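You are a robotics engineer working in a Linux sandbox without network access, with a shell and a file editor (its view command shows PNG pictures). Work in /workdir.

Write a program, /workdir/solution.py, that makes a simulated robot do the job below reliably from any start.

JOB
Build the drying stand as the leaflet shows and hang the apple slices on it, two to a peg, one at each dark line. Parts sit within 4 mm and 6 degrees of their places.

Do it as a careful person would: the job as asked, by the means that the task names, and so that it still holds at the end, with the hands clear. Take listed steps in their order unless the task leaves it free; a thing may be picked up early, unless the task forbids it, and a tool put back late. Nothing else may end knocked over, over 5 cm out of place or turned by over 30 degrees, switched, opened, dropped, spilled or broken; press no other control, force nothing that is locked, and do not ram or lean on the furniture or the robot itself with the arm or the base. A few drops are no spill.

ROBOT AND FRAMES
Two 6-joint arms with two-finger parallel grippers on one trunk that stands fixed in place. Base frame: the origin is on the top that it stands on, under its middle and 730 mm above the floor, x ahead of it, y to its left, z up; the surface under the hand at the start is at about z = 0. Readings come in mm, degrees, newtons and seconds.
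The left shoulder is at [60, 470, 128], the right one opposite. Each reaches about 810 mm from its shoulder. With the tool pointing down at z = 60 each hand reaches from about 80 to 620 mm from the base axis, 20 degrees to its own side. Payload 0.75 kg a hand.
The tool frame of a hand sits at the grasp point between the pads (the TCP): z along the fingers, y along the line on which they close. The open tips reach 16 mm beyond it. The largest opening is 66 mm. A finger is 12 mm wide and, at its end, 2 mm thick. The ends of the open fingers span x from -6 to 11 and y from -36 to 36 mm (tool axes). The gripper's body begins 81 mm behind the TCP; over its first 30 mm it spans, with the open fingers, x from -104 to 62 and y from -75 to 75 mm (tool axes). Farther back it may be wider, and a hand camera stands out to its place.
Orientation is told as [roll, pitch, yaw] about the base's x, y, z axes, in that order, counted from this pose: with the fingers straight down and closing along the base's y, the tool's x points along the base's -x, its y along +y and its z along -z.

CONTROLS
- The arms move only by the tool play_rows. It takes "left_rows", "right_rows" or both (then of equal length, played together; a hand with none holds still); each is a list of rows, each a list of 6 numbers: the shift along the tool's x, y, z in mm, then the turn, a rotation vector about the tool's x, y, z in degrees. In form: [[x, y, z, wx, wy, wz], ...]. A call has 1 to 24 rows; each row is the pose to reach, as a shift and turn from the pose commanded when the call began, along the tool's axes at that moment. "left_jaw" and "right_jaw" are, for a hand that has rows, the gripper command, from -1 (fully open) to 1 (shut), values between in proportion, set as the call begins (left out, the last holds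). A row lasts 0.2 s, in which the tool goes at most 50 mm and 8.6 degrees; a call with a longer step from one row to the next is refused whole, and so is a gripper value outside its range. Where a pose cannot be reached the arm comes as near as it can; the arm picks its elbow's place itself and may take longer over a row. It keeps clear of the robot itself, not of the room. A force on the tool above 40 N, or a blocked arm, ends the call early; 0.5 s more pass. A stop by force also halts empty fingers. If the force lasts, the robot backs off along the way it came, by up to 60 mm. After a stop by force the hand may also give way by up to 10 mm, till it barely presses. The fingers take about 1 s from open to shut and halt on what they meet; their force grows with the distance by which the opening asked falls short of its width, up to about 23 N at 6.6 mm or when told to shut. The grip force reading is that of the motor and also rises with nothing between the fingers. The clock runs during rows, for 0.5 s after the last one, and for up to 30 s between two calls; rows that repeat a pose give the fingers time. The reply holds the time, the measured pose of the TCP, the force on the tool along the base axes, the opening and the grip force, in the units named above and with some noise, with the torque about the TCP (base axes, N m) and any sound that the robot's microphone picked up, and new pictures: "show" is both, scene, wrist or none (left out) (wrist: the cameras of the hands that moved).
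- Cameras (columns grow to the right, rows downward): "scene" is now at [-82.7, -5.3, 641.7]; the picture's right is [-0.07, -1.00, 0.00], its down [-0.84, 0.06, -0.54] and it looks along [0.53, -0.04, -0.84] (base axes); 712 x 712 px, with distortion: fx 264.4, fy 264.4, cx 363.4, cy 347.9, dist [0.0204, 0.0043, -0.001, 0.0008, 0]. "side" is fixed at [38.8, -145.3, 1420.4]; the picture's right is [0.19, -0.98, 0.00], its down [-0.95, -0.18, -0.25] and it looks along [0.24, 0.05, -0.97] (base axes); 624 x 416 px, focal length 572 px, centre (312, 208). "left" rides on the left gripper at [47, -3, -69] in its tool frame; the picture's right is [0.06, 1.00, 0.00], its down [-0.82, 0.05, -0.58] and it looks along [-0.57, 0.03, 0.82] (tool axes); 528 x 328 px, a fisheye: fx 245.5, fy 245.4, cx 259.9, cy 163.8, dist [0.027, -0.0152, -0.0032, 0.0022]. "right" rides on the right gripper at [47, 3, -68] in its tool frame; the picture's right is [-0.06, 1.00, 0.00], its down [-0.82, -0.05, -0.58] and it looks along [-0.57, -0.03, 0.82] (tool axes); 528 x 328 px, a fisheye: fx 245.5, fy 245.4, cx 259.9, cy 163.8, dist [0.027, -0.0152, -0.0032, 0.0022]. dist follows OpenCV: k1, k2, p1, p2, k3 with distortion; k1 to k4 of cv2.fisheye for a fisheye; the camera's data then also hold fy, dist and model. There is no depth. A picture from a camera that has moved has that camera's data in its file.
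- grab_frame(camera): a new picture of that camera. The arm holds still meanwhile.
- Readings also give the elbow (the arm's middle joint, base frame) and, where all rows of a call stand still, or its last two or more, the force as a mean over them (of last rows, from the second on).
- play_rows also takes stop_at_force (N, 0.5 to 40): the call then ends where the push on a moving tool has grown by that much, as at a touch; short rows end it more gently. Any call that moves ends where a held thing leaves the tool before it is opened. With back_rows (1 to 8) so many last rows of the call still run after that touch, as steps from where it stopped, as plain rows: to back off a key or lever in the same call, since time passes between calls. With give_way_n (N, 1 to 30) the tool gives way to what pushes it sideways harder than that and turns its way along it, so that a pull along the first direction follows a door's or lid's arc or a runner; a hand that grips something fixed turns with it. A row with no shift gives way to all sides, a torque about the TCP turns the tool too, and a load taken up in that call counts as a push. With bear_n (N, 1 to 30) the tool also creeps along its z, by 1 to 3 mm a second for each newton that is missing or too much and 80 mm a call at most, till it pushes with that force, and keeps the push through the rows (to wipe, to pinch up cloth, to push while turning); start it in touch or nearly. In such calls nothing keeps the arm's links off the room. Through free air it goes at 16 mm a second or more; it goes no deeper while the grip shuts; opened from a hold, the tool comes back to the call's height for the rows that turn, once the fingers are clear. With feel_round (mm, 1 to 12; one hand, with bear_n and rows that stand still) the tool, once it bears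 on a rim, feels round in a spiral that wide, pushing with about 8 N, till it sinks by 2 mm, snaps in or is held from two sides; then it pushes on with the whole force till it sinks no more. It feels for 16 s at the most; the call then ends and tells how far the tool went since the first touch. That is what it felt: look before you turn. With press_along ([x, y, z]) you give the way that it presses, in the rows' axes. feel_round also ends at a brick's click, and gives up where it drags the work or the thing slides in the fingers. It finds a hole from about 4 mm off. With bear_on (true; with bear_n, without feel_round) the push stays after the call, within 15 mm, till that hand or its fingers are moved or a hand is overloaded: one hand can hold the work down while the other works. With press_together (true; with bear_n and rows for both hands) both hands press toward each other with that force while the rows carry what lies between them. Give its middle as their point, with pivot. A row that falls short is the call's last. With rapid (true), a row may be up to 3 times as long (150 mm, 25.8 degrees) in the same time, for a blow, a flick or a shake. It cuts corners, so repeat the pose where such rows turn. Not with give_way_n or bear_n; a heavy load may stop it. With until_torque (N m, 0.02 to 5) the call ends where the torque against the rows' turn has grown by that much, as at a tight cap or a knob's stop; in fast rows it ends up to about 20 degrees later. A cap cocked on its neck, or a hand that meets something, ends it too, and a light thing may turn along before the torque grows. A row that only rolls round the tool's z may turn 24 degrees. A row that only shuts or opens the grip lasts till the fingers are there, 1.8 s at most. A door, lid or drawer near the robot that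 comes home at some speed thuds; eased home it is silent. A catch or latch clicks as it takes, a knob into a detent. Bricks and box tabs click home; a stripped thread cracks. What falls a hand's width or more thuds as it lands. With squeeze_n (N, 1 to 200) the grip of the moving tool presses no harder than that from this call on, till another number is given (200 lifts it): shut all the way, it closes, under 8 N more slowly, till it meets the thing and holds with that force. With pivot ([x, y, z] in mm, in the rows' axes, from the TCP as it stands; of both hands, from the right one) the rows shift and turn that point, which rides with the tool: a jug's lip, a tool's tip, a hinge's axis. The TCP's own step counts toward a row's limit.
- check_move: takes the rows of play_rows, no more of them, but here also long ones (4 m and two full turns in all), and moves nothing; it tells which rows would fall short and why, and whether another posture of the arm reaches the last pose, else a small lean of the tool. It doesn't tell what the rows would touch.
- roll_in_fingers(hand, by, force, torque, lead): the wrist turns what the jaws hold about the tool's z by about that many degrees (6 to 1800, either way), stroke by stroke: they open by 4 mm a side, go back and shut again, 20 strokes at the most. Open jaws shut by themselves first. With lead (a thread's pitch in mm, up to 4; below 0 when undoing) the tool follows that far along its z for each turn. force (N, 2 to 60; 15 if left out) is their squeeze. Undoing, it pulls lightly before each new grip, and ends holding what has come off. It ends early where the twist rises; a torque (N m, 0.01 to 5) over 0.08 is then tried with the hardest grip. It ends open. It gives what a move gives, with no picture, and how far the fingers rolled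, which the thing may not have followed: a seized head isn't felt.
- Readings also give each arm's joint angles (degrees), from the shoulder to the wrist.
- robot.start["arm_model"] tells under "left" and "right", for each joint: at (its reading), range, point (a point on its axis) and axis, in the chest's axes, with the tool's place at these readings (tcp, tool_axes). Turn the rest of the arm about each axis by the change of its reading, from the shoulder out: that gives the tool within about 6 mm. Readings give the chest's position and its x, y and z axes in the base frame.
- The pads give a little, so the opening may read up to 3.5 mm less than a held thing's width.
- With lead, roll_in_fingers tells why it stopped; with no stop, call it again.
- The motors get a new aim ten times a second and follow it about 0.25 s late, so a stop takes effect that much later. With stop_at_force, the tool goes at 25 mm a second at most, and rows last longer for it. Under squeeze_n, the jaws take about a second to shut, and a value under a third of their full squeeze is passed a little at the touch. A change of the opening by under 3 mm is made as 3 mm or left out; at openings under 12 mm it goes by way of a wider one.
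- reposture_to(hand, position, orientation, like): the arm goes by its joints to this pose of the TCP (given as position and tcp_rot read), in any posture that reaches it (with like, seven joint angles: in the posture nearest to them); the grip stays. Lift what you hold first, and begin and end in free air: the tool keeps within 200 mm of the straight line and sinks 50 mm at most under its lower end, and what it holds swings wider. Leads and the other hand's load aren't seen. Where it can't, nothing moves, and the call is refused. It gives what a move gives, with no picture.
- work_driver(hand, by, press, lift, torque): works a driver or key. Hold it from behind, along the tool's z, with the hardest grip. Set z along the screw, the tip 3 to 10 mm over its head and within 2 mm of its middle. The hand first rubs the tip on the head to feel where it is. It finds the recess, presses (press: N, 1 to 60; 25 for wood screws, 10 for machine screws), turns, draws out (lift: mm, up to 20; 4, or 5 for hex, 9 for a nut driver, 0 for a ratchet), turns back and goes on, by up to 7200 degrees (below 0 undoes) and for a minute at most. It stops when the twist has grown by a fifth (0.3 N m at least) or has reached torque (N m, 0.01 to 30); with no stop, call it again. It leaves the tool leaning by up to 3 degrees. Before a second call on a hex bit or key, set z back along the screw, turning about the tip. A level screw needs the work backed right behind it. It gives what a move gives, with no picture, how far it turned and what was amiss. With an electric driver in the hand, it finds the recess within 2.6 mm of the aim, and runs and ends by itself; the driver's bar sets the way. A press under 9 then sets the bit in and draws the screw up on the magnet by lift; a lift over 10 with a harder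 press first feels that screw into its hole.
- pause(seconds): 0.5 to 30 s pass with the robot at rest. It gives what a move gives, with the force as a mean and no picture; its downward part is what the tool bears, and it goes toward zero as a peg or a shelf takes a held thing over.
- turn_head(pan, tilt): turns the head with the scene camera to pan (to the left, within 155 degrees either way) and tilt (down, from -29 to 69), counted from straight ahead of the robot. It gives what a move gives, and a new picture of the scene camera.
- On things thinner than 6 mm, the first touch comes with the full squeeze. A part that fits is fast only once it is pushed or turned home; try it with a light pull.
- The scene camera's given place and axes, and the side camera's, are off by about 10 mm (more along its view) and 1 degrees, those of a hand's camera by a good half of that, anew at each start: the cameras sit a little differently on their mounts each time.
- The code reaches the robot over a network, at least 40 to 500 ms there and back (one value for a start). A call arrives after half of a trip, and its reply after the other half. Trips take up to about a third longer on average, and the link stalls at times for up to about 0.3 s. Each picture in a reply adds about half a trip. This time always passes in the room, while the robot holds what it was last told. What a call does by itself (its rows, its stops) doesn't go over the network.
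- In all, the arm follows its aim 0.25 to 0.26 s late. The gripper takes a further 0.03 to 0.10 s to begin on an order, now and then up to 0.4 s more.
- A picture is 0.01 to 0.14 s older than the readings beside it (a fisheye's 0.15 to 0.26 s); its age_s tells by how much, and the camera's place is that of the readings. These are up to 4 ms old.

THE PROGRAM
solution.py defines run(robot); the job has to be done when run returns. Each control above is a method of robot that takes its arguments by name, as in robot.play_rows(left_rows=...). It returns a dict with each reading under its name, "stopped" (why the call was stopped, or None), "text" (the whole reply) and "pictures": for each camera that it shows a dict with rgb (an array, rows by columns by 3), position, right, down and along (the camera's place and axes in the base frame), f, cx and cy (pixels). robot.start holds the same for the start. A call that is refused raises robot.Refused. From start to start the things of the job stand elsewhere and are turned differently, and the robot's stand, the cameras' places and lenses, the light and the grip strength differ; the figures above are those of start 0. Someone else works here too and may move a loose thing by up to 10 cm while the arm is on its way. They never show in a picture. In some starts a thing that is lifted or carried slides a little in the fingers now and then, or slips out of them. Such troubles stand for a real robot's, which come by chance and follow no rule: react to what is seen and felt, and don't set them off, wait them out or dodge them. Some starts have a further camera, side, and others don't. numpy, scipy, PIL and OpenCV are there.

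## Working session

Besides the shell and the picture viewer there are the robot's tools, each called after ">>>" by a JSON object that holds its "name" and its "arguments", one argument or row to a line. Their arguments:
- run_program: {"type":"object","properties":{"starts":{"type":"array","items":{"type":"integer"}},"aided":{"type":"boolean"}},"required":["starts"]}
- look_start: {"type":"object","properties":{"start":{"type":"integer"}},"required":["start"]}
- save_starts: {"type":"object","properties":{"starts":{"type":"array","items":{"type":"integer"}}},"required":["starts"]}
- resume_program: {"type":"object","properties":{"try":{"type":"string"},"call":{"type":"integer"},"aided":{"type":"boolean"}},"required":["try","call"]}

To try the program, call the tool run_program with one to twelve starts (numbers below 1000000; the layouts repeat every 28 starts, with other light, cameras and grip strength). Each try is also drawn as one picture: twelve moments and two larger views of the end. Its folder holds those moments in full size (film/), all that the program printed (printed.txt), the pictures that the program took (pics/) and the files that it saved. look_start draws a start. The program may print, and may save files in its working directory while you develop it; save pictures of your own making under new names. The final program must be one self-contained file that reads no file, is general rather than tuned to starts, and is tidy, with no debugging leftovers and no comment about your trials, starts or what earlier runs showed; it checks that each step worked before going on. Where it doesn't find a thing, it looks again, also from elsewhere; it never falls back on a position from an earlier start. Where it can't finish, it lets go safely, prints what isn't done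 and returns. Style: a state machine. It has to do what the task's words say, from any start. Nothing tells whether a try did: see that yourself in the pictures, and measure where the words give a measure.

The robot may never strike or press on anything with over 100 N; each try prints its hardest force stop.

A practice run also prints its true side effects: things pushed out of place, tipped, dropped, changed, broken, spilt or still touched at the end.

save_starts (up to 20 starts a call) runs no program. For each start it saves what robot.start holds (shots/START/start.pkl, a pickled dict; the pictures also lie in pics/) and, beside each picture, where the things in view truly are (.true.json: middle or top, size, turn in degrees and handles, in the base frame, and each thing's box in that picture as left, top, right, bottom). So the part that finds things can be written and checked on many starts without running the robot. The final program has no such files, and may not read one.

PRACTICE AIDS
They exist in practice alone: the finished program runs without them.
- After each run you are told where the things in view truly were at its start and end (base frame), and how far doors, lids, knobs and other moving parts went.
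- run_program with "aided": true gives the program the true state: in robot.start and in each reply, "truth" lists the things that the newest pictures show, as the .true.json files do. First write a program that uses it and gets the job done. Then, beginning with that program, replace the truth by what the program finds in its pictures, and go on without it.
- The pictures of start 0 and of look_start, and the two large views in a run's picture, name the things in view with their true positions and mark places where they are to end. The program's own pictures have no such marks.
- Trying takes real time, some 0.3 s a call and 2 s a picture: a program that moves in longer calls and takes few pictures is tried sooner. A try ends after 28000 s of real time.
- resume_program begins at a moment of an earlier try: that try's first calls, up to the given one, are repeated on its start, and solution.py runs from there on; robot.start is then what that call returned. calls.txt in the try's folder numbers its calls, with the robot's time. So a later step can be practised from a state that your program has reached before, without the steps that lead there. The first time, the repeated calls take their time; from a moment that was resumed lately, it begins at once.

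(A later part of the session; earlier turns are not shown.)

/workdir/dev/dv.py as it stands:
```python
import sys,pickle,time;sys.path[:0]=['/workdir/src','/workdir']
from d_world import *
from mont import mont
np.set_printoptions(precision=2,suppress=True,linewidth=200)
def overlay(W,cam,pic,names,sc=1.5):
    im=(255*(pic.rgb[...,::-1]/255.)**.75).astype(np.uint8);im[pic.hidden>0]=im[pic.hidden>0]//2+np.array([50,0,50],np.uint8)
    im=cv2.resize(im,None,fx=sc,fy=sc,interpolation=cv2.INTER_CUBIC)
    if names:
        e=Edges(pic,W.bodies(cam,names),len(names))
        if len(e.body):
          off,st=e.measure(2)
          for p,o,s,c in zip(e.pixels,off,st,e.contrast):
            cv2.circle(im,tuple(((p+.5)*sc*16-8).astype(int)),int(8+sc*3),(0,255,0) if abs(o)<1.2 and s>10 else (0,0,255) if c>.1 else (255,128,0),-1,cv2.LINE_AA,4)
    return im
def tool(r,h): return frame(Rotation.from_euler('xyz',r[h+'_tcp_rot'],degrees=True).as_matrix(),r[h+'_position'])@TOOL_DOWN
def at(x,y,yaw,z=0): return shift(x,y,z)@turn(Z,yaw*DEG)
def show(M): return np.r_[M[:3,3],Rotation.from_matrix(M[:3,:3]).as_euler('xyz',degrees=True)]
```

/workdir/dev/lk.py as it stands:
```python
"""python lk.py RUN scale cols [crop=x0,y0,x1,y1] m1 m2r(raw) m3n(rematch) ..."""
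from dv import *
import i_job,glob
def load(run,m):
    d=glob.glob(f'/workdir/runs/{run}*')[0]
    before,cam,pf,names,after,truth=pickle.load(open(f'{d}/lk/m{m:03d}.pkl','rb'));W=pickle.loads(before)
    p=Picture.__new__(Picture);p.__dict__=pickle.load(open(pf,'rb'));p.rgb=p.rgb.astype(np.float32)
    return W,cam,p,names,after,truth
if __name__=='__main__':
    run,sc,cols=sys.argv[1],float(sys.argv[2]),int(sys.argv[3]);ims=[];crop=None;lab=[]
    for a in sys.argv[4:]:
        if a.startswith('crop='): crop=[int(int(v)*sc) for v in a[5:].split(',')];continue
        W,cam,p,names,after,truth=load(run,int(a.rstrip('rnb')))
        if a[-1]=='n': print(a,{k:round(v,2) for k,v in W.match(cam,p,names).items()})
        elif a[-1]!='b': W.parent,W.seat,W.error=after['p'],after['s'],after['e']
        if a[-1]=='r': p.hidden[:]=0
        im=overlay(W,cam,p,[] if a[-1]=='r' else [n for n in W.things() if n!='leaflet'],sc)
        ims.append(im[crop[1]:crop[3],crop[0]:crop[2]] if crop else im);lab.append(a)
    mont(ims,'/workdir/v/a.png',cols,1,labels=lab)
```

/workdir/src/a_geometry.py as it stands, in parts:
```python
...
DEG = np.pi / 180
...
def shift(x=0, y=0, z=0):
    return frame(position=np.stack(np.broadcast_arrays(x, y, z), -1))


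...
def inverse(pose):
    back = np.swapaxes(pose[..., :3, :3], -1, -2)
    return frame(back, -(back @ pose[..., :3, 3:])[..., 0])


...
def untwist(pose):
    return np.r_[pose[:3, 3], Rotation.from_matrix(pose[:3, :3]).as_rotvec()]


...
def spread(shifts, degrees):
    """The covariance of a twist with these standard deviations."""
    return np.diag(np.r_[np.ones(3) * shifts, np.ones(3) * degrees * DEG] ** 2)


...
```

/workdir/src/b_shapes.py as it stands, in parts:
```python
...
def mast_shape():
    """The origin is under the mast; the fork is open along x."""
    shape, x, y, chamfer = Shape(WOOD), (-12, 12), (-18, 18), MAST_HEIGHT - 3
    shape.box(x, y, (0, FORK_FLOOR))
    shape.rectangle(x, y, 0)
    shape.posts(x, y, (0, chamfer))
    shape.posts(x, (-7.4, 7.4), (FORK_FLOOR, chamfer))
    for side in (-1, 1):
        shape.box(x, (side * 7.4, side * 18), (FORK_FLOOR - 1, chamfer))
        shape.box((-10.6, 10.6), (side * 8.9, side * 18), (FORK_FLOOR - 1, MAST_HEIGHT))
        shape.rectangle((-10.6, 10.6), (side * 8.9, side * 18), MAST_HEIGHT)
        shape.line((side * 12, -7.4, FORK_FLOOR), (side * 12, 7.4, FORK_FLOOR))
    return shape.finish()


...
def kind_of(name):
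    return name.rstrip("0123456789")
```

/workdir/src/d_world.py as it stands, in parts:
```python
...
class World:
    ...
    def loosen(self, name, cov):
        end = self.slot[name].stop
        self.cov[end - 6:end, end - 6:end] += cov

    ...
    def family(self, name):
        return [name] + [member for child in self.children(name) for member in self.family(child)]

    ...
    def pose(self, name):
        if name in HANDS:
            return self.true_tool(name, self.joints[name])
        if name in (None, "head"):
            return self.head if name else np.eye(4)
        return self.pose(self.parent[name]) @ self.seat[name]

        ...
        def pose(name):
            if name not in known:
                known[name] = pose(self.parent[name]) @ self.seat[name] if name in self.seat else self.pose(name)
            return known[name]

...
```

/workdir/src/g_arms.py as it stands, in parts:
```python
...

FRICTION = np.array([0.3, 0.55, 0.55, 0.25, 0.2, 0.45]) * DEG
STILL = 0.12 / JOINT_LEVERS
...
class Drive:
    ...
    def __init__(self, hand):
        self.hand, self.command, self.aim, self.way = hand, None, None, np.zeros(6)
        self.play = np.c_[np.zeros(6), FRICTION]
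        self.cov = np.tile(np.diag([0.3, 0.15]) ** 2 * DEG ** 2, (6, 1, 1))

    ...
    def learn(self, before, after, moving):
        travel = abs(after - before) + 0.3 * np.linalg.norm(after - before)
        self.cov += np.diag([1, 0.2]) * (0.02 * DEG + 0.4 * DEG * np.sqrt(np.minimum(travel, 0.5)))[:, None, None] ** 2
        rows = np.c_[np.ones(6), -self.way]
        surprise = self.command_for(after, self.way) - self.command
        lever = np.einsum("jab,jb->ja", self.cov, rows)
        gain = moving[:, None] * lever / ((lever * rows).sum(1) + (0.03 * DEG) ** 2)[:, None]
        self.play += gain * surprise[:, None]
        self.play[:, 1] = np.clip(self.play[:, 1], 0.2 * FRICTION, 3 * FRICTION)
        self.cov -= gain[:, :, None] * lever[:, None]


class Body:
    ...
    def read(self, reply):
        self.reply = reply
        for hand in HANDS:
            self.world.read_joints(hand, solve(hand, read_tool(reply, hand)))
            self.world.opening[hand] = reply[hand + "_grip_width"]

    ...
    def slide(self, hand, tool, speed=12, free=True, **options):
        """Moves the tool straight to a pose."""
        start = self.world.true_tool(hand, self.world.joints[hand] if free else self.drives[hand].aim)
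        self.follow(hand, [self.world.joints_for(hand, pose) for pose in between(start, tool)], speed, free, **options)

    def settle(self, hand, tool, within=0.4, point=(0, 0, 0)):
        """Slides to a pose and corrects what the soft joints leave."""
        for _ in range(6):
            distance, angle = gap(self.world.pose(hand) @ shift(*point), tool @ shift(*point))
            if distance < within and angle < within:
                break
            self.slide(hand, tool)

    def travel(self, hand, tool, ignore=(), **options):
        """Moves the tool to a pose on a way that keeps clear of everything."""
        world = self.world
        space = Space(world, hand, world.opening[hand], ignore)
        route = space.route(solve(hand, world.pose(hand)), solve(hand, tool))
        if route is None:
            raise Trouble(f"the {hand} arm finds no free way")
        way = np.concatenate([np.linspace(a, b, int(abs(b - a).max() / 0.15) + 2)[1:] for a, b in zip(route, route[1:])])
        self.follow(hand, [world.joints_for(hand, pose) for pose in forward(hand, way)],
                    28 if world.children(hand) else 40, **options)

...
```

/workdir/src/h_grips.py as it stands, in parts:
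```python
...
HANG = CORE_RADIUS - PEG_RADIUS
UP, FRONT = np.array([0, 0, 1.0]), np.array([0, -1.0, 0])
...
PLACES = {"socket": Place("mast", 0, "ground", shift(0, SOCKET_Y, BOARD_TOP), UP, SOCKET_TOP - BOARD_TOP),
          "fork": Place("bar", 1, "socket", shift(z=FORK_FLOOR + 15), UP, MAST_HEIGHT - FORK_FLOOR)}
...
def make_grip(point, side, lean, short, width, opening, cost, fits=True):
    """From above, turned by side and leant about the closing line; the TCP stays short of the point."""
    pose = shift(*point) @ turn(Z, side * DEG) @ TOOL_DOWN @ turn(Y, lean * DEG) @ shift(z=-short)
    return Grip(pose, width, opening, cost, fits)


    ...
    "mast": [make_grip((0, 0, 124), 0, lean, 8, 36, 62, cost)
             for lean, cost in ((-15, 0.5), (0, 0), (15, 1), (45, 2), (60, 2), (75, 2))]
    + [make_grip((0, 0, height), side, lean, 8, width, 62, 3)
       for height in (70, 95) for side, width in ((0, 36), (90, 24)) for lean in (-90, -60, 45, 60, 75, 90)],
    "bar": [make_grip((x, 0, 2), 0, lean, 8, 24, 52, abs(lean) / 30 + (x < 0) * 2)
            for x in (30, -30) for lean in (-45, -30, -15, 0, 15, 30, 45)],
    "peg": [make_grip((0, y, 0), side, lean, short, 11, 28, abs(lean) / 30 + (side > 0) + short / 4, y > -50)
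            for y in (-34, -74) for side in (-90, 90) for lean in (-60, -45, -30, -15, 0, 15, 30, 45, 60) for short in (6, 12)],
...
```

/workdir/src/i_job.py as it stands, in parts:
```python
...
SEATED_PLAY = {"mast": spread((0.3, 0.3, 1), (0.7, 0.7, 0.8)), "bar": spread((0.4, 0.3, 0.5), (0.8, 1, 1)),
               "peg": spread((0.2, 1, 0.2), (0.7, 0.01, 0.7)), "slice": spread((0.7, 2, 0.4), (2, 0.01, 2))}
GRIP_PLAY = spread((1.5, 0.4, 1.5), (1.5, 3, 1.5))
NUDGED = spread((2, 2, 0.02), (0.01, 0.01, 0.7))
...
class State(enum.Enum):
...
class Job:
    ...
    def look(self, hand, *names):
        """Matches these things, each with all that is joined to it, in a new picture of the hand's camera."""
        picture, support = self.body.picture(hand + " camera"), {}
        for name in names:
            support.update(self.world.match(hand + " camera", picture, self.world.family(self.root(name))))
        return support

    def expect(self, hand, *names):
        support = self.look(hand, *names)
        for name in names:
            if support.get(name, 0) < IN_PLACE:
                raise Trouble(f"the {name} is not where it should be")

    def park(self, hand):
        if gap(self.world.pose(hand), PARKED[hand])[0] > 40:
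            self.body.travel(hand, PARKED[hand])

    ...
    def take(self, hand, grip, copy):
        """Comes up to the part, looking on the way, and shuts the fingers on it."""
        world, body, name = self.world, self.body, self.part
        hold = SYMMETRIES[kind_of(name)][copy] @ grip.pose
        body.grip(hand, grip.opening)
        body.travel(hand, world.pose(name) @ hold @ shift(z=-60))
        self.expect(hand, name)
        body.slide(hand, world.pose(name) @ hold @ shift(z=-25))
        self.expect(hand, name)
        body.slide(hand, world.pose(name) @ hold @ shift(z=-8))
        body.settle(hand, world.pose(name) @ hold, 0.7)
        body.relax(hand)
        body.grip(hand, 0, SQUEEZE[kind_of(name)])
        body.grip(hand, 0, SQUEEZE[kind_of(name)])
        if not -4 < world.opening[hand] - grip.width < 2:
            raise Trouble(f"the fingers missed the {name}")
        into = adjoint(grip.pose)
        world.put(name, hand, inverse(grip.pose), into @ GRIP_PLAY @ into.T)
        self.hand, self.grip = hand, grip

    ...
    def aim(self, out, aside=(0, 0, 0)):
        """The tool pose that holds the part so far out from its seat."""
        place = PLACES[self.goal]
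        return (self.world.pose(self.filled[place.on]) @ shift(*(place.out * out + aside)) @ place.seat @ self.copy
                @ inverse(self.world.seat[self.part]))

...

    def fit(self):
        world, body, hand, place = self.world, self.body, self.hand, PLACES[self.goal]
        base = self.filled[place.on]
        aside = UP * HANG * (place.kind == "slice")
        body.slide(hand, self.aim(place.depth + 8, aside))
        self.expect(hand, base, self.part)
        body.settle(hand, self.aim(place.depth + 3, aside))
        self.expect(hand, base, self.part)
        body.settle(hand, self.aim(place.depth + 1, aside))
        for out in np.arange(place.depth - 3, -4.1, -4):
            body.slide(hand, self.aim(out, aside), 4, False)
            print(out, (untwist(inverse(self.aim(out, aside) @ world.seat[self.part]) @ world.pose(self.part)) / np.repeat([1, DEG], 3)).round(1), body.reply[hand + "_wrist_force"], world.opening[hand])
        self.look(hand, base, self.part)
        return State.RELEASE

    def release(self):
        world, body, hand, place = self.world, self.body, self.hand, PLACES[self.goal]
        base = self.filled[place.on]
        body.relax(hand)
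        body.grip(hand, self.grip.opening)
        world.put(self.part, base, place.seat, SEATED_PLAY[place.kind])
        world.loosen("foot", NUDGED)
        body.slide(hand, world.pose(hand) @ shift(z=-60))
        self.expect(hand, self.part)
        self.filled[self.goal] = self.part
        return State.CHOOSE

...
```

```bash
cd /workdir; python - <<'E'
p='src/b_shapes.py';s=open(p).read()
s=s.replace("(-10.6, 10.6)","(-10.9, 10.9)").replace("side * 8.9","side * 8.8")
open(p,'w').write(s)
p='src/g_arms.py';s=open(p).read()
s=s.replace("FRICTION = np.array([0.3, 0.55, 0.55, 0.25, 0.2, 0.45]) * DEG","FRICTION = np.array([0.3, 0.5, 0.38, 0.16, 0.12, 0.3]) * DEG")
s=s.replace("np.diag([0.3, 0.15]) ** 2","np.diag([0.3, 0.08]) ** 2")
s=s.replace("self.cov += np.diag([1, 0.2]) * (0.02 * DEG + 0.4 * DEG * np.sqrt(np.minimum(travel, 0.5)))[:, None, None] ** 2","self.cov += np.diag([1, 0.03]) * (0.025 * DEG + 0.3 * DEG * np.sqrt(np.minimum(travel, 0.5)))[:, None, None] ** 2")
s=s.replace("(0.03 * DEG) ** 2)[:, None]","(0.08 * DEG) ** 2)[:, None]")
a=s.index("    def settle");b=s.index("    def travel")
s=s[:a]+'''    def settle(self, hand, tool, spot=np.eye(4), within=(0.7, 0.7, 1.2)):
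        """Slides to a pose and corrects what the soft joints leave, till a spot of the tool is within so many mm."""
        for attempt in range(10):
            miss = untwist(inverse(tool @ spot) @ self.world.pose(hand) @ spot)
            if max(np.linalg.norm(miss[:3] / within), np.linalg.norm(miss[3:]) / (0.6 * DEG)) < 1 + attempt / 10:
                break
            self.slide(hand, tool)

'''+s[b:]
open(p,'w').write(s)
p='src/h_grips.py';s=open(p).read()
s=s.replace("((-15, 0.5), (0, 0), (15, 1), (45, 2), (60, 2), (75, 2))","((-30, 2), (-15, 0.5), (0, 0), (10, 1), (75, 3), (90, 3))")
s=s.replace('''[make_grip((0, 0, height), side, lean, 8, width, 62, 3)
       for height in (70, 95) for side, width in ((0, 36), (90, 24)) for lean in (-90, -60, 45, 60, 75, 90)]''','''[make_grip((0, 0, height), side, lean, 8, width, 62, 3, lean > 70)
       for height in (70, 95) for side, width in ((0, 36), (90, 24)) for lean in (-90, -60, 45, 60, 75, 90)]''')
open(p,'w').write(s)
E
cd dev; time python dry.py | cut -c1-60
```

```text
 0 [ 497. -120.  180.] 801 L>15 | R1 | Rinf R2 R3 L4 | Rinf 
 1 [ 461. -122.  -97.] 808 R2 | R1 | L2 L3 L>13 L>13 | R0 R0
 2 [ 476. -133. -176.] 687 R1 | R1 | R5 R3 R4 L5 | Rinf R0 R
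 3 [ 479. -190.    3.] 720 R1 | R1 | R5 R8 L>13 L>13 | R1 R0
 4 [ 467. -132.   -2.] 722 L14 | R2 | R3 R2 R3 L5 | R0 R0 R0
 5 [ 413. -188. -179.] 765 R1 | R0 | R9 R10 L6 L5 | R0 R0 R0
 6 [ 444. -126.  -84.] 857 R2 | R1 | L2 L3 L>14 L>14 | R0 R0
 7 [ 392. -165.  166.] 758 L>15 | R0 | R2 R3 L4 L3 | R0 R0 R
 8 [ 533. -207. -167.] 797 R1 | R1 | R6 R8 L>13 L>13 | R1 R0
 9 [ 455. -136.  -95.] 856 R3 | R1 | L2 L3 L>13 L>13 | R0 R0
10 [441. -90. -94.] 834 R5 | R2 | L2 L2 L10 L>13 | R0 R0 R0 
11 [ 423. -174.  179.] 670 R2 | R0 | R3 R3 R4 L4 | Rinf R0 R
12 [ 315. -176.  -88.] 690 R0 | R0 | L2 L2 R4 L>13 | R2 R0 R
13 [ 353. -129.   86.] 773 L5 | R4 | L2 L4 L>13 L>13 | R0 R0
14 [ 397. -158.  104.] 759 R7 | R0 | L2 L4 L>13 L>13 | R0 R0
15 [ 552. -181. -173.] 842 R1 | R1 | R7 R6 L>13 L11 | Rinf R
16 [342. -53.   0.] 628 L4 | L1 | R11 L7 L4 L5 | R0 R0 R0 R0
17 [ 363. -134.  -96.] 754 L6 | R0 | L2 L2 L8 L>13 | R0 R0 R
18 [ 460. -133.  -90.] 831 R2 | R1 | L2 L3 R11 L>13 | R0 R0 
19 [ 528. -124.   -2.] 756 L>17 | R3 | R2 R3 R4 R6 | R2 R0 R
20 [ 392. -114.   96.] 809 R0 | R0 | L2 L4 L>13 L>13 | R0 R0
21 [ 441. -151.  -87.] 822 R2 | R1 | L2 L3 L>13 L>13 | R0 R0
22 [ 434. -222.    8.] 732 L>15 | R0 | R5 R7 L>13 L>13 | R1 
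23 [ 403. -136.   87.] 746 R0 | R2 | L2 L8 L>13 L>13 | R0 R0
24 [ 429. -169.  174.] 674 R1 | R0 | R10 R5 L5 L4 | Rinf R0 
25 [ 568. -225. -171.] 852 R1 | R2 | R9 R7 R12 L>13 | R4 R0 
26 [ 558. -209. -163.] 836 R1 | R3 | R4 R6 L>13 L>13 | R1 R0
27 [307. -44. -90.] 705 L2 | R1 | L2 L2 L3 L4 | R1 R0 R0 R0 
real	1m4.692s
user	1m4.488s
sys	0m0.376s
```

```bash
cd /workdir; python - <<'E'
p='src/i_job.py';s=open(p).read()
a=s.index("    def fit(self):");b=s.index("    def release(self):")
s=s[:a]+'''    def offset(self):
        """The twist from the part's seat to where it is, in the axes of what it goes on."""
        place = PLACES[self.goal]
        return untwist(inverse(self.world.pose(self.filled[place.on]) @ place.seat) @ self.world.pose(self.part) @ inverse(self.copy))

    def fit(self):
        world, body, hand, place = self.world, self.body, self.hand, PLACES[self.goal]
        base = self.filled[place.on]
        aside = UP * HANG * (place.kind == "slice")
        within = (1.5 if place.kind == "slice" else 0.6) + abs(place.out)
        body.slide(hand, self.aim(place.depth + 8, aside))
        for out in (place.depth + 4, place.depth + 3):
            self.expect(hand, base, self.part)
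            tip = world.seat[self.part] @ inverse(self.copy) @ shift(*TIPS[place.kind])
            body.settle(hand, self.aim(out, aside), tip, within)
        for out in np.arange(place.depth - 2, -6.1, -4) if place.kind != "slice" else np.linspace(place.depth - 6, 0, 4):
            body.slide(hand, self.aim(out, aside), 4, False)
            print(out, (self.offset() / np.repeat([1, DEG], 3)).round(1), body.reply[hand + "_wrist_force"], world.opening[hand])
            if self.offset()[:3] @ place.out - out > 10:
                break
        self.look(hand, base, self.part)
        print((self.offset() / np.repeat([1, DEG], 3)).round(1))
        return State.RELEASE

'''+s[b:]
s=s.replace('GRIP_PLAY = ','TIPS = {"mast": (0, 0, 0), "bar": (0, 0, -15), "peg": (0, TENON, 0), "slice": (0, 0, 0)}\nGRIP_PLAY = ',1)
s=s.replace("body.settle(hand, world.pose(name) @ hold, 0.7)","body.settle(hand, world.pose(name) @ hold, within=(1.2, 0.8, 1.2))")
open(p,'w').write(s)
E
cat > solution.py <<'E'
import sys; sys.path.insert(0,'/workdir/dev'); import hook
def run(robot): hook.run(robot, stop=lambda j: len(j.filled)>=4)
E
```

```text
(no output)
```

>>> {"name": "resume_program", "arguments": {
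  "try": "011_start1",
  "call": 22
}}

```text
start 1: the program ran to its end; ended at 248 s after 108 calls; force stops 0; side effects: none; picture: runs/014_start1/film.png
truly, at the start (base frame, mm): drying stand foot middle [461.0, -122.0, 29.0], turned -97.0 degrees; forked mast middle [141.0, 21.0, 73.0], turned 158.0 degrees; cross bar middle [267.0, -101.0, 15.0], turned 112.0 degrees; drying peg middle [445.0, 216.0, 27.0], turned -116.0 degrees; cored apple slice middle [299.0, -366.0, 38.0], turned -102.0 degrees; cored apple slice middle [283.0, -444.0, 38.0], turned -102.0 degrees; drying peg middle [426.0, 177.0, 27.0], turned -116.0 degrees; cored apple slice middle [342.0, -375.0, 38.0], turned -102.0 degrees; cored apple slice middle [326.0, -453.0, 38.0], turned -102.0 degrees; drying peg middle [408.0, 140.0, 27.0], turned -116.0 degrees; cored apple slice middle [385.0, -384.0, 38.0], turned -102.0 degrees; cored apple slice middle [369.0, -462.0, 38.0], turned -102.0 degrees; drying peg middle [390.0, 103.0, 27.0], turned -116.0 degrees; cored apple slice middle [428.0, -393.0, 38.0], turned -102.0 degrees; cored apple slice middle [412.0, -471.0, 38.0], turned -102.0 degrees; peg rest middle [408.0, 163.0, 14.0], turned -116.0 degrees
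truly, at the end (base frame, mm): drying stand foot middle [461.0, -122.0, 29.0], turned -97.0 degrees; forked mast middle [515.0, -128.0, 97.0], turned 83.0 degrees; cross bar middle [515.0, -128.0, 154.0], turned 82.0 degrees; drying peg middle [445.0, 216.0, 27.0], turned -116.0 degrees; cored apple slice middle [299.0, -366.0, 38.0], turned -102.0 degrees; cored apple slice middle [283.0, -444.0, 38.0], turned -102.0 degrees; drying peg middle [426.0, 177.0, 27.0], turned -116.0 degrees; cored apple slice middle [342.0, -375.0, 38.0], turned -102.0 degrees; cored apple slice middle [326.0, -453.0, 38.0], turned -102.0 degrees; drying peg middle [408.0, 141.0, 27.0], turned -116.0 degrees; cored apple slice middle [385.0, -384.0, 38.0], turned -102.0 degrees; cored apple slice middle [369.0, -462.0, 38.0], turned -102.0 degrees; drying peg middle [476.0, 2.0, 152.0], turned -100.0 degrees; cored apple slice middle [428.0, -393.0, 38.0], turned -102.0 degrees; cored apple slice middle [412.0, -471.0, 38.0], turned -102.0 degrees; peg rest middle [408.0, 163.0, 14.0], turned -116.0 degrees
end CHOOSE 3 calls 130 real 212
```

```bash
cd /workdir; cut -c1-170 runs/014_start1/log.txt
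```

```text
resumed /workdir/runs/011_start1/ck/0022_PICK_57.3.pkl
== c22 t57 real0 PICK mast socket None
      c24 r moved 498.9 miss 2.29 mm 0.66 deg [ 0.21 -0.02 -0.27 -0.12 -0.37 -0.14] [ 1  1 -1  1 -1  1]
   m1 c25 r mast:0.95
      c26 r moved 34.4 miss 1.33 mm 0.66 deg [-0.07  0.1   0.13  0.09 -0.02  0.42] [ 1  1  1  1 -1 -1]
   m2 c27 r mast:0.90
      c28 r moved 16.4 miss 1.04 mm 0.24 deg [ 0.13 -0.04 -0.11 -0.16  0.12  0.09] [ 1  1  1  1 -1 -1]
      c29 r moved 7.4 miss 0.55 mm 0.15 deg [-0.01 -0.14  0.09 -0.09 -0.08 -0.01] [ 1  1  1  1 -1 -1]
      c33 r moved 39.3 miss 6.07 mm 0.69 deg [-0.06  0.47  0.37 -0.05 -0.3  -0.02] [ 0 -1 -1 -1  1  1]
   m3 c34 r mast:0.96
== c34 t78 real19 BRING mast socket right
      c36 r moved 404.6 miss 5.83 mm 0.40 deg [-0.11  0.39  0.35  0.08 -0.12 -0.42] [ 1  1  1  1 -1 -1]
   m4 c37 r foot:0.90
   m5 c37 r mast:0.92
== c37 t86 real28 FIT mast socket right
      c38 r moved 7.5 miss 3.78 mm 0.17 deg [-0.08 -0.11 -0.47 -0.    0.43  0.36] [ 1  1  1  1 -1 -1]
   m6 c39 r foot:0.93
   m7 c39 r mast:0.89
      c40 r moved 6.0 miss 1.44 mm 0.17 deg [-0.03 -0.19  0.13  0.15  0.02 -0.11] [ 1  1  1  1 -1 -1]
      c41 r moved 1.6 miss 2.66 mm 0.36 deg [ 0.03 -0.2  -0.06  0.09 -0.13  0.01] [ 1  1 -1 -1  0  1]
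      c42 r moved 2.3 miss 0.64 mm 0.25 deg [ 0.02  0.01 -0.13 -0.06  0.23 -0.08] [-1  1  1 -1  1  0]
   m8 c43 r foot:0.90
   m9 c43 r mast:0.82
      c44 r moved 3.0 miss 1.80 mm 0.15 deg [-0.01 -0.04  0.37  0.03 -0.34 -0.17] [-1  1  1  1 -1  0]
      c45 r moved 2.4 miss 0.83 mm 0.18 deg [-0.04  0.01 -0.1  -0.01 -0.03 -0.11] [ 0  1 -1  0  1  1]
      c46 r moved 0.8 miss 0.77 mm 0.12 deg [ 0.05  0.   -0.09 -0.02 -0.07  0.02] [1 0 1 0 0 1]
31.0 [-0.1  0.3 32.   0.2 -0.  -0. ] [-2.7, -1.6, 0.3] 35.1
27.0 [ 0.3  1.2 29.1  0.4 -0.1 -0.1] [1.3, -0.3, 1.6] 35.1
23.0 [ 0.   0.9 23.2  0.2 -0.2  0. ] [2.4, 1.1, 2.1] 35.1
19.0 [-0.2  1.1 21.1  0.4 -0.1  0.1] [0.6, 0.6, 2.6] 35.1
15.0 [-0.3  1.2 16.8  0.4 -0.1  0.1] [0.6, 0.6, 2.1] 35.1
11.0 [-0.1  1.1 12.8  0.4 -0.1  0.1] [0.1, 0.4, 2.5] 35.1
7.0 [-0.3  0.7  8.7  0.3 -0.1  0.2] [0.4, -0.1, 1.7] 35.1
3.0 [-0.1  0.7  4.5  0.3 -0.1  0.2] [0.8, -0.6, 2.5] 35.1
-1.0 [-0.1  0.7 -0.4  0.3 -0.2  0.3] [-0.7, -0.3, 2.2] 35.1
-5.0 [-1.2  1.  -0.5  0.1  0.3  0.1] [1.6, -1.1, 7.4] 35.1
   m10 c57 r foot:0.91
   m11 c57 r mast:0.88
[-1.4  1.  -0.7  0.1  0.4  0. ]
== c57 t112 real60 RELEASE mast socket right
      c60 r moved 61.0 miss 2.51 mm 0.41 deg [-0.01  0.17 -0.66 -0.09  0.33 -0.05] [-1 -1 -1 -1  1  0]
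   m12 c61 r foot:0.92 mast:0.86
== c61 t120 real67 CHOOSE mast socket right
== c61 t120 real67 PICK bar fork right
      c63 r moved 254.6 miss 2.61 mm 0.42 deg [-0.05 -0.54  0.17 -0.1  -0.1   0.3 ] [ 1 -1  1 -1 -1 -1]
   m13 c64 r bar:0.98
      c65 r moved 40.3 miss 2.61 mm 0.12 deg [-0.01  0.4   0.07  0.35 -0.26 -0.58] [ 1  1  1  1 -1 -1]
   m14 c66 r bar:0.98
      c67 r moved 14.3 miss 0.69 mm 0.33 deg [ 0.21 -0.18  0.07 -0.47 -0.17  0.46] [ 1  1 -1  1 -1 -1]
      c68 r moved 8.3 miss 0.98 mm 0.30 deg [-0.02  0.02 -0.03 -0.41  0.03  0.41] [ 1  1 -1  1 -1 -1]
      c72 r moved 43.5 miss 1.84 mm 0.30 deg [ 0.02  0.21  0.12  0.21 -0.15 -0.01] [ 0 -1 -1 -1  1  1]
   m15 c73 r bar:0.98
== c73 t140 real88 BRING bar fork right
      c74 r moved 276.7 miss 1.18 mm 0.23 deg [ 0.01 -0.24  0.39  0.04 -0.08 -0.29] [ 1  1  1 -1 -1 -1]
   m16 c75 r foot:1.00 mast:0.96
   m17 c75 r bar:0.70
== c75 t145 real94 FIT bar fork right
      c76 r moved 16.7 miss 0.81 mm 0.30 deg [ 0.15  0.03 -0.14 -0.29  0.2   0.17] [-1  1  1  1 -1 -1]
   m18 c77 r foot:1.00 mast:0.98
   m19 c77 r bar:0.70
      c78 r moved 3.7 miss 0.64 mm 0.16 deg [-0.03 -0.   -0.05  0.06 -0.06  0.07] [-1 -1  1  1 -1 -1]
   m20 c79 r foot:1.00 mast:0.92
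   m21 c79 r bar:0.74
      c80 r moved 0.7 miss 2.01 mm 0.25 deg [-0.09  0.05 -0.4   0.03  0.29 -0.15] [-1 -1  1  1 -1 -1]
      c81 r moved 1.2 miss 0.88 mm 0.28 deg [-0.08 -0.05  0.02  0.13 -0.11  0.09] [ 1 -1  1  0 -1  1]
      c82 r moved 0.4 miss 0.77 mm 0.26 deg [-0.07 -0.05  0.01  0.18 -0.01  0.09] [ 1  1  0 -1  1 -1]
28.0 [-0.3  0.7 27.5 -0.   0.1  0. ] [-0.2, 0.6, 0.4] 23.4
24.0 [ 0.1  0.3 22.4 -0.  -0.   0.2] [1.3, 1.6, 0.9] 23.4
20.0 [ 0.   0.2 18.8 -0.  -0.   0.1] [2.1, 1.6, 1.8] 23.4
16.0 [-1.1 -0.3 16.  -0.3  0.2  0.1] [-0.4, -0.2, 0.7] 23.4
12.0 [-1.8  0.9 14.2 -0.1  0.4  0. ] [0.8, 0.7, 3.6] 23.4
8.0 [-2.4  0.4 10.6 -0.1  0.6  0.1] [3.1, 2.3, 4.5] 23.4
4.0 [-2.6  0.5  7.3 -0.   0.7  0. ] [3.4, 1.4, 4.9] 23.4
0.0 [-2.8  0.3  4.2 -0.   0.8  0.1] [1.9, 1.1, 4.3] 23.4
-4.0 [-3.5  0.3  2.9  0.1  1.   0.2] [1.7, 1.1, 7.0] 23.4
   m22 c92 r foot:0.98 mast:0.50
   m23 c92 r bar:0.84
[-3.6  0.4  2.8  0.1  0.8  0.1]
== c92 t167 real125 RELEASE bar fork right
      c95 r moved 58.3 miss 2.28 mm 0.24 deg [-0.15  0.38 -0.22  0.24  0.06 -0.16] [-1 -1 -1 -1  1  1]
   m24 c96 r foot:1.00 mast:0.89 bar:0.98
== c96 t174 real132 CHOOSE bar fork right
== c96 t174 real143 PICK peg3 hole 1 right
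      c97 r moved 366.0 miss 2.60 mm 0.75 deg [-0.02 -0.46 -0.13 -0.03 -0.15  0.15] [-1 -1  1 -1  1 -1]
      c100 l moved 450.4 miss 2.19 mm 0.23 deg [-0.07  0.5  -0.5   0.19  0.18 -0.13] [-1  1 -1  1 -1  1]
   m25 c101 l rest:0.88 p0:0.91 p1:0.98 p2:1.00 p3:0.97
      c102 l moved 35.0 miss 1.28 mm 0.29 deg [-0.16  0.03  0.02  0.08 -0.07  0.07] [ 1  1  1  1 -1 -1]
   m26 c103 l rest:0.93 p0:0.68 p1:0.91 p2:0.97 p3:0.97
      c104 l moved 18.4 miss 1.65 mm 0.31 deg [-0.12  0.13  0.08  0.1  -0.04  0.06] [ 1  1  1  1 -1 -1]
      c105 l moved 7.0 miss 1.69 mm 0.28 deg [ 0.23 -0.18  0.08 -0.19 -0.12  0.14] [ 1  1  1  1 -1 -1]
      c106 l moved 2.3 miss 1.29 mm 0.33 deg [-0.06  0.05  0.08  0.18  0.19 -0.26] [-1  1 -1  1  1 -1]
      c110 l moved 40.8 miss 4.19 mm 0.40 deg [-0.02  0.57 -0.15  0.   -0.02 -0.02] [ 0 -1 -1 -1  1  1]
   m27 c111 l p3:0.95
== c111 t218 real178 BRING peg3 hole 1 left
      c112 l moved 132.4 miss 3.31 mm 0.31 deg [ 0.01 -0.35  0.06 -0.21  0.04  0.1 ] [ 1 -1 -1 -1 -1 -1]
   m28 c113 l foot:0.92 mast:0.88 bar:0.94
   m29 c113 l p3:0.90
== c113 t223 real184 FIT peg3 hole 1 left
      c114 l moved 19.5 miss 0.77 mm 0.11 deg [ 0.01  0.02  0.13 -0.14 -0.21  0.16] [ 1  1 -1  0  1  1]
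   m30 c115 l foot:0.88 mast:0.93 bar:0.85
   m31 c115 l p3:0.96
      c116 l moved 3.1 miss 0.77 mm 0.13 deg [-0.06 -0.01  0.06  0.06  0.03 -0.15] [ 1  1 -1 -1  1  1]
   m32 c117 l foot:0.87 mast:0.92 bar:0.86
   m33 c117 l p3:0.96
      c118 l moved 1.7 miss 0.62 mm 0.18 deg [-0.11  0.04  0.    0.28 -0.11 -0.25] [ 1  1 -1 -1  1  1]
20.0 [ -0.1 -20.    0.5  -0.1  -0.1   0.1] [-7.7, 7.2, -1.4] 9.6
16.0 [ -0.3 -16.1   0.2  -0.1  -0.1   0.1] [-7.0, 5.9, -1.7] 9.6
12.0 [ -0.1 -11.9  -0.2  -0.1  -0.1  -0. ] [-8.0, 7.0, -1.5] 9.6
8.0 [-0.2 -7.4  0.1 -0.1 -0.1 -0. ] [-7.7, 5.3, -1.6] 9.6
4.0 [-0.3 -3.9 -0.6 -0.1 -0.1 -0. ] [-8.1, 7.1, -1.5] 9.6
0.0 [-0.5  0.2  0.1 -0.1 -0.1  0. ] [-7.2, 6.8, -2.6] 9.6
-4.0 [-0.   3.9  0.5 -0.1 -0.  -0.1] [-8.9, 8.0, -1.2] 9.6
   m34 c126 l foot:0.87 mast:0.95 bar:0.13
   m35 c126 l p3:0.96
[ 0.2  3.5  0.7  0.2 -0.1 -0.1]
== c126 t241 real206 RELEASE peg3 hole 1 left
      c129 l moved 58.7 miss 1.70 mm 0.31 deg [ 0.05  0.51 -0.72  0.05  0.52  0.  ] [ 1 -1  1  0  1  1]
   m36 c130 l foot:0.83 mast:0.89 bar:0.87 p3:0.92
== c130 t248 real212 CHOOSE peg3 hole 1 left
```

View /workdir/runs/014_start1/film.png

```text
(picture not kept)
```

```bash
cd /workdir/dev; python lk.py 014 1.4 2 21 23 33 35 35r 36
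```

```text
(no output)
```

View /workdir/v/a.png

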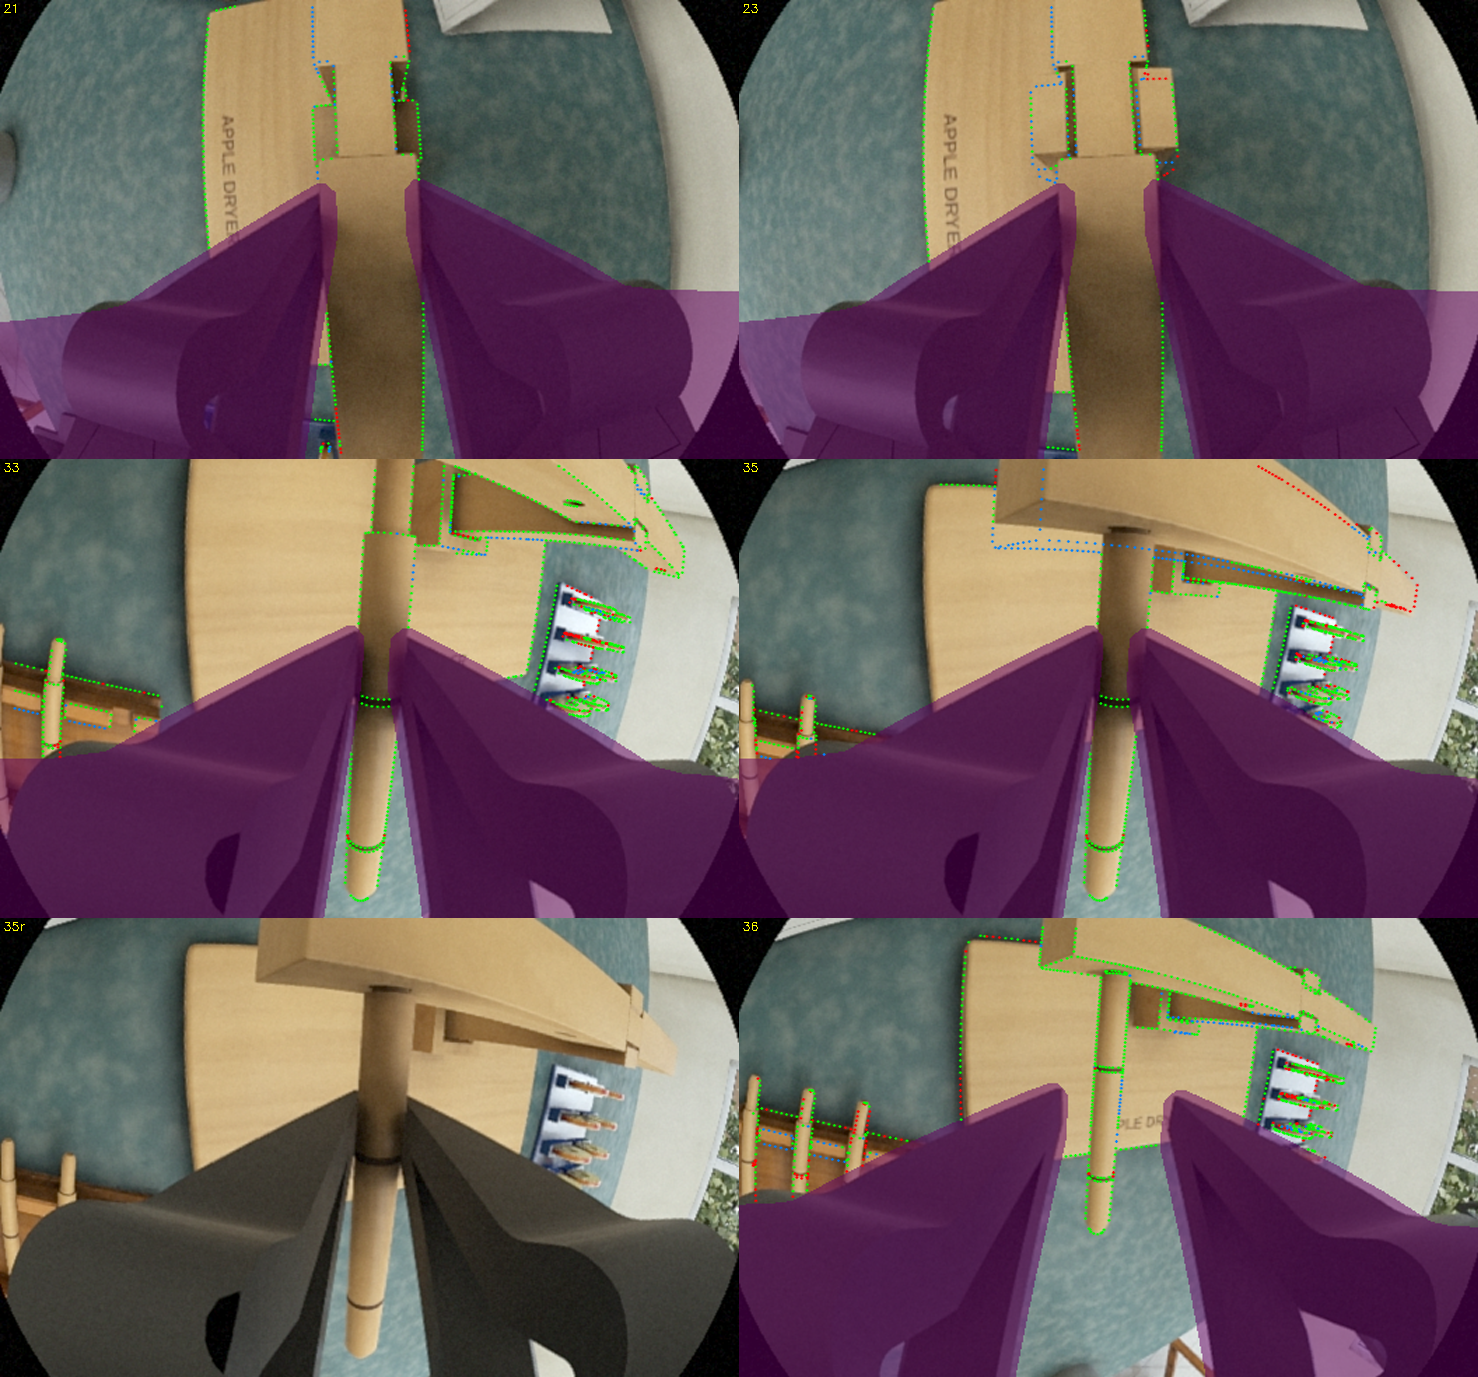

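```bash
cd /workdir; tail -3 runs/014_start1/calls.txt | cut -c1-150; head -3 runs/014_start1/calls.txt | cut -c1-150; python - <<'E'
p='src/h_grips.py';s=open(p).read()
s=s.replace("abs(lean) / 30 + (side > 0) + short / 4, y > -50)","abs(lean - 35) / 15 + 3 * (side > 0) + short / 4, y > -50)")
open(p,'w').write(s)
E
cat > solution.py <<'E'
import sys; sys.path.insert(0,'/workdir/dev'); import hook
def run(robot): hook.run(robot, stop=lambda j: len(j.filled)>=9)
E
```

```text
128 244.4 s play_rows
129 247.0 s play_rows
130 247.9 s play_rows
1 1.4 s reposture_to
2 4.2 s play_rows
3 5.5 s reposture_to
```

>>> {"name": "resume_program", "arguments": {
  "try": "014_start1",
  "call": 130
}}

```text
start 1: the program ran to its end; ended at 248 s after 0 calls; force stops 0; side effects: none; picture: runs/015_start1/film.png
truly, at the start (base frame, mm): drying stand foot middle [461.0, -122.0, 29.0], turned -97.0 degrees; forked mast middle [141.0, 21.0, 73.0], turned 158.0 degrees; cross bar middle [267.0, -101.0, 15.0], turned 112.0 degrees; drying peg middle [445.0, 216.0, 27.0], turned -116.0 degrees; cored apple slice middle [299.0, -366.0, 38.0], turned -102.0 degrees; cored apple slice middle [283.0, -444.0, 38.0], turned -102.0 degrees; drying peg middle [426.0, 177.0, 27.0], turned -116.0 degrees; cored apple slice middle [342.0, -375.0, 38.0], turned -102.0 degrees; cored apple slice middle [326.0, -453.0, 38.0], turned -102.0 degrees; drying peg middle [408.0, 140.0, 27.0], turned -116.0 degrees; cored apple slice middle [385.0, -384.0, 38.0], turned -102.0 degrees; cored apple slice middle [369.0, -462.0, 38.0], turned -102.0 degrees; drying peg middle [390.0, 103.0, 27.0], turned -116.0 degrees; cored apple slice middle [428.0, -393.0, 38.0],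 turned -102.0 degrees; cored apple slice middle [412.0, -471.0, 38.0], turned -102.0 degrees; peg rest middle [408.0, 163.0, 14.0], turned -116.0 degrees
truly, at the end (base frame, mm): drying stand foot middle [465.0, -120.0, 29.0], turned -99.0 degrees; forked mast middle [520.0, -128.0, 97.0], turned 81.0 degrees; cross bar middle [520.0, -129.0, 154.0], turned 79.0 degrees; drying peg middle [445.0, 217.0, 27.0], turned -116.0 degrees; cored apple slice middle [299.0, -366.0, 38.0], turned -102.0 degrees; cored apple slice middle [283.0, -444.0, 38.0], turned -102.0 degrees; drying peg middle [426.0, 178.0, 27.0], turned -116.0 degrees; cored apple slice middle [342.0, -375.0, 38.0], turned -102.0 degrees; cored apple slice middle [326.0, -453.0, 38.0], turned -102.0 degrees; drying peg middle [408.0, 142.0, 27.0], turned -116.0 degrees; cored apple slice middle [385.0, -384.0, 38.0], turned -102.0 degrees; cored apple slice middle [369.0, -462.0, 38.0], turned -102.0 degrees; drying peg middle [467.0, -60.0, 30.0], turned 87.0 degrees; cored apple slice middle [428.0, -393.0, 38.0], turned -102.0 degrees; cored apple slice middle [412.0, -471.0, 38.0], turned -102.0 degrees; peg rest middle [408.0, 164.0, 14.0], turned -116.0 degrees
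no checkpoint 247.7
```

```bash
cd /workdir
python - <<'E'
p='src/i_job.py';s=open(p).read()
s=s.replace('''        self.look(hand, base, self.part)
        print(''','''        if place.kind == "slice":
            body.settle(hand, self.aim(0, aside), tip, (1.5, 1, 1.5))
            body.slide(hand, self.aim(0), 4, False)
        self.shaken()
        self.look(hand, base, self.part)
        print(''')
s=s.replace('''        world.loosen("foot", NUDGED)
''','''        self.shaken()
''')
s=s.replace('''    def park(self, hand):''','''    def shaken(self):
        for name in self.world.family("foot"):
            self.world.loosen(name, SEATED_PLAY.get(kind_of(name), NUDGED))

    def park(self, hand):''')
s=s.replace('"peg": spread((0.2, 1, 0.2), (0.7, 0.01, 0.7))','"peg": spread((0.2, 1, 0.2), (1.3, 0.01, 1.3))')
open(p,'w').write(s)
E
cat > solution.py <<'E'
import sys; sys.path.insert(0,'/workdir/dev'); import hook
def run(robot): hook.run(robot)
E
```

```text
(no output)
```

>>> {"name": "run_program", "arguments": {
  "starts": [1,12]
}}

```text
start 1: the program ran to its end; ended at 82 s after 35 calls; force stops 0; side effects: none; picture: runs/016_start1/film.png
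truly, at the start (base frame, mm): drying stand foot middle [461.0, -122.0, 29.0], turned -97.0 degrees; forked mast middle [141.0, 21.0, 73.0], turned 158.0 degrees; cross bar middle [267.0, -101.0, 15.0], turned 112.0 degrees; drying peg middle [445.0, 216.0, 27.0], turned -116.0 degrees; cored apple slice middle [299.0, -366.0, 38.0], turned -102.0 degrees; cored apple slice middle [283.0, -444.0, 38.0], turned -102.0 degrees; drying peg middle [426.0, 177.0, 27.0], turned -116.0 degrees; cored apple slice middle [342.0, -375.0, 38.0], turned -102.0 degrees; cored apple slice middle [326.0, -453.0, 38.0], turned -102.0 degrees; drying peg middle [408.0, 140.0, 27.0], turned -116.0 degrees; cored apple slice middle [385.0, -384.0, 38.0], turned -102.0 degrees; cored apple slice middle [369.0, -462.0, 38.0], turned -102.0 degrees; drying peg middle [390.0, 103.0, 27.0], turned -116.0 degrees; cored apple slice middle [428.0, -393.0, 38.0], turned -102.0 degrees; cored apple slice middle [412.0, -471.0, 38.0], turned -102.0 degrees; peg rest middle [408.0, 163.0, 14.0], turned -116.0 degrees
truly, at the end (base frame, mm): drying stand foot middle [461.0, -122.0, 29.0], turned -97.0 degrees; forked mast middle [150.0, 26.0, 73.0], turned 162.0 degrees; cross bar middle [267.0, -101.0, 15.0], turned 112.0 degrees; drying peg middle [445.0, 216.0, 27.0], turned -116.0 degrees; cored apple slice middle [299.0, -366.0, 38.0], turned -102.0 degrees; cored apple slice middle [283.0, -444.0, 38.0], turned -102.0 degrees; drying peg middle [426.0, 177.0, 27.0], turned -116.0 degrees; cored apple slice middle [342.0, -375.0, 38.0], turned -102.0 degrees; cored apple slice middle [326.0, -453.0, 38.0], turned -102.0 degrees; drying peg middle [408.0, 140.0, 27.0], turned -116.0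 degrees; cored apple slice middle [385.0, -384.0, 38.0], turned -102.0 degrees; cored apple slice middle [369.0, -462.0, 38.0], turned -102.0 degrees; drying peg middle [390.0, 103.0, 27.0], turned -116.0 degrees; cored apple slice middle [428.0, -393.0, 38.0], turned -102.0 degrees; cored apple slice middle [412.0, -471.0, 38.0], turned -102.0 degrees; peg rest middle [408.0, 163.0, 14.0], turned -116.0 degrees
]] * 2, **options)
    ~~~~~~~~~^^^^^^^^^^^^^^^^^^^^^^^^^^^^^^^^^^^^^^^^^^^^^^^^^^^^^^^^^^^^^^^^^^^^^^^^^^^^^^
  File "/workdir/src/g_arms.py", line 78, in play
    raise Trouble(f"the {hand} arm was stopped: {self.reply['stopped'] or 'out of reach'}")
g_arms.Trouble: the right arm was stopped: stopped in row 9 (right hand): the held thing left the tool; the commanded pose is now the measured one

end PICK 0 calls 35 real 62

start 12: the program ran to its end; ended at 286 s after 140 calls; force stops 0; side effects: none; picture: runs/016_start12/film.png
truly, at the start (base frame, mm): drying stand foot middle [315.0, -176.0, 29.0], turned -88.0 degrees; forked mast middle [129.0, -4.0, 73.0], turned 40.0 degrees; cross bar middle [46.0, -124.0, 15.0], turned -164.0 degrees; drying peg middle [366.0, 171.0, 27.0], turned -96.0 degrees; cored apple slice middle [232.0, -400.0, 38.0], turned -105.0 degrees; cored apple slice middle [212.0, -477.0, 38.0], turned -105.0 degrees; drying peg middle [361.0, 127.0, 27.0], turned -96.0 degrees; cored apple slice middle [275.0, -411.0, 38.0], turned -105.0 degrees; cored apple slice middle [254.0, -488.0, 38.0], turned -105.0 degrees; drying peg middle [357.0, 87.0, 27.0], turned -96.0 degrees; cored apple slice middle [317.0, -423.0, 38.0], turned -105.0 degrees; cored apple slice middle [296.0, -500.0, 38.0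], turned -105.0 degrees; drying peg middle [353.0, 45.0, 27.0], turned -96.0 degrees; cored apple slice middle [360.0, -434.0, 38.0], turned -105.0 degrees; cored apple slice middle [339.0, -511.0, 38.0], turned -105.0 degrees; peg rest middle [349.0, 108.0, 14.0], turned -96.0 degrees
truly, at the end (base frame, mm): drying stand foot middle [316.0, -175.0, 29.0], turned -89.0 degrees; forked mast middle [371.0, -174.0, 97.0], turned 91.0 degrees; cross bar middle [371.0, -174.0, 154.0], turned -90.0 degrees; drying peg middle [366.0, 172.0, 27.0], turned -96.0 degrees; cored apple slice middle [232.0, -400.0, 38.0], turned -105.0 degrees; cored apple slice middle [212.0, -477.0, 38.0], turned -105.0 degrees; drying peg middle [361.0, 129.0, 27.0], turned -96.0 degrees; cored apple slice middle [275.0, -411.0, 38.0], turned -105.0 degrees; cored apple slice middle [254.0, -488.0, 38.0], turned -105.0 degrees; drying peg middle [357.0, 88.0, 27.0], turned -96.0 degrees; cored apple slice middle [317.0, -423.0, 38.0], turned -105.0 degrees; cored apple slice middle [296.0, -500.0, 38.0], turned -105.0 degrees; drying peg middle [300.0, -56.0, 141.0], turned -85.0 degrees; cored apple slice middle [360.0, -434.0, 38.0], turned -105.0 degrees; cored apple slice middle [339.0, -511.0, 38.0], turned -105.0 degrees; peg rest middle [349.0, 109.0, 14.0], turned -96.0 degrees
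tep
    self.state = getattr(self, self.state.name.lower())()
                 ~~~~~~~~~~~~~~~~~~~~~~~~~~~~~~~~~~~~~~^^
  File "/workdir/src/i_job.py", line 234, in release
    self.expect(hand, self.part)
    ~~~~~~~~~~~^^^^^^^^^^^^^^^^^
  File "/workdir/src/i_job.py", line 55, in expect
    raise Trouble(f"the {name} is not where it should be")
g_arms.Trouble: the peg3 is not where it should be

end RELEASE 2 calls 140 real 256
```

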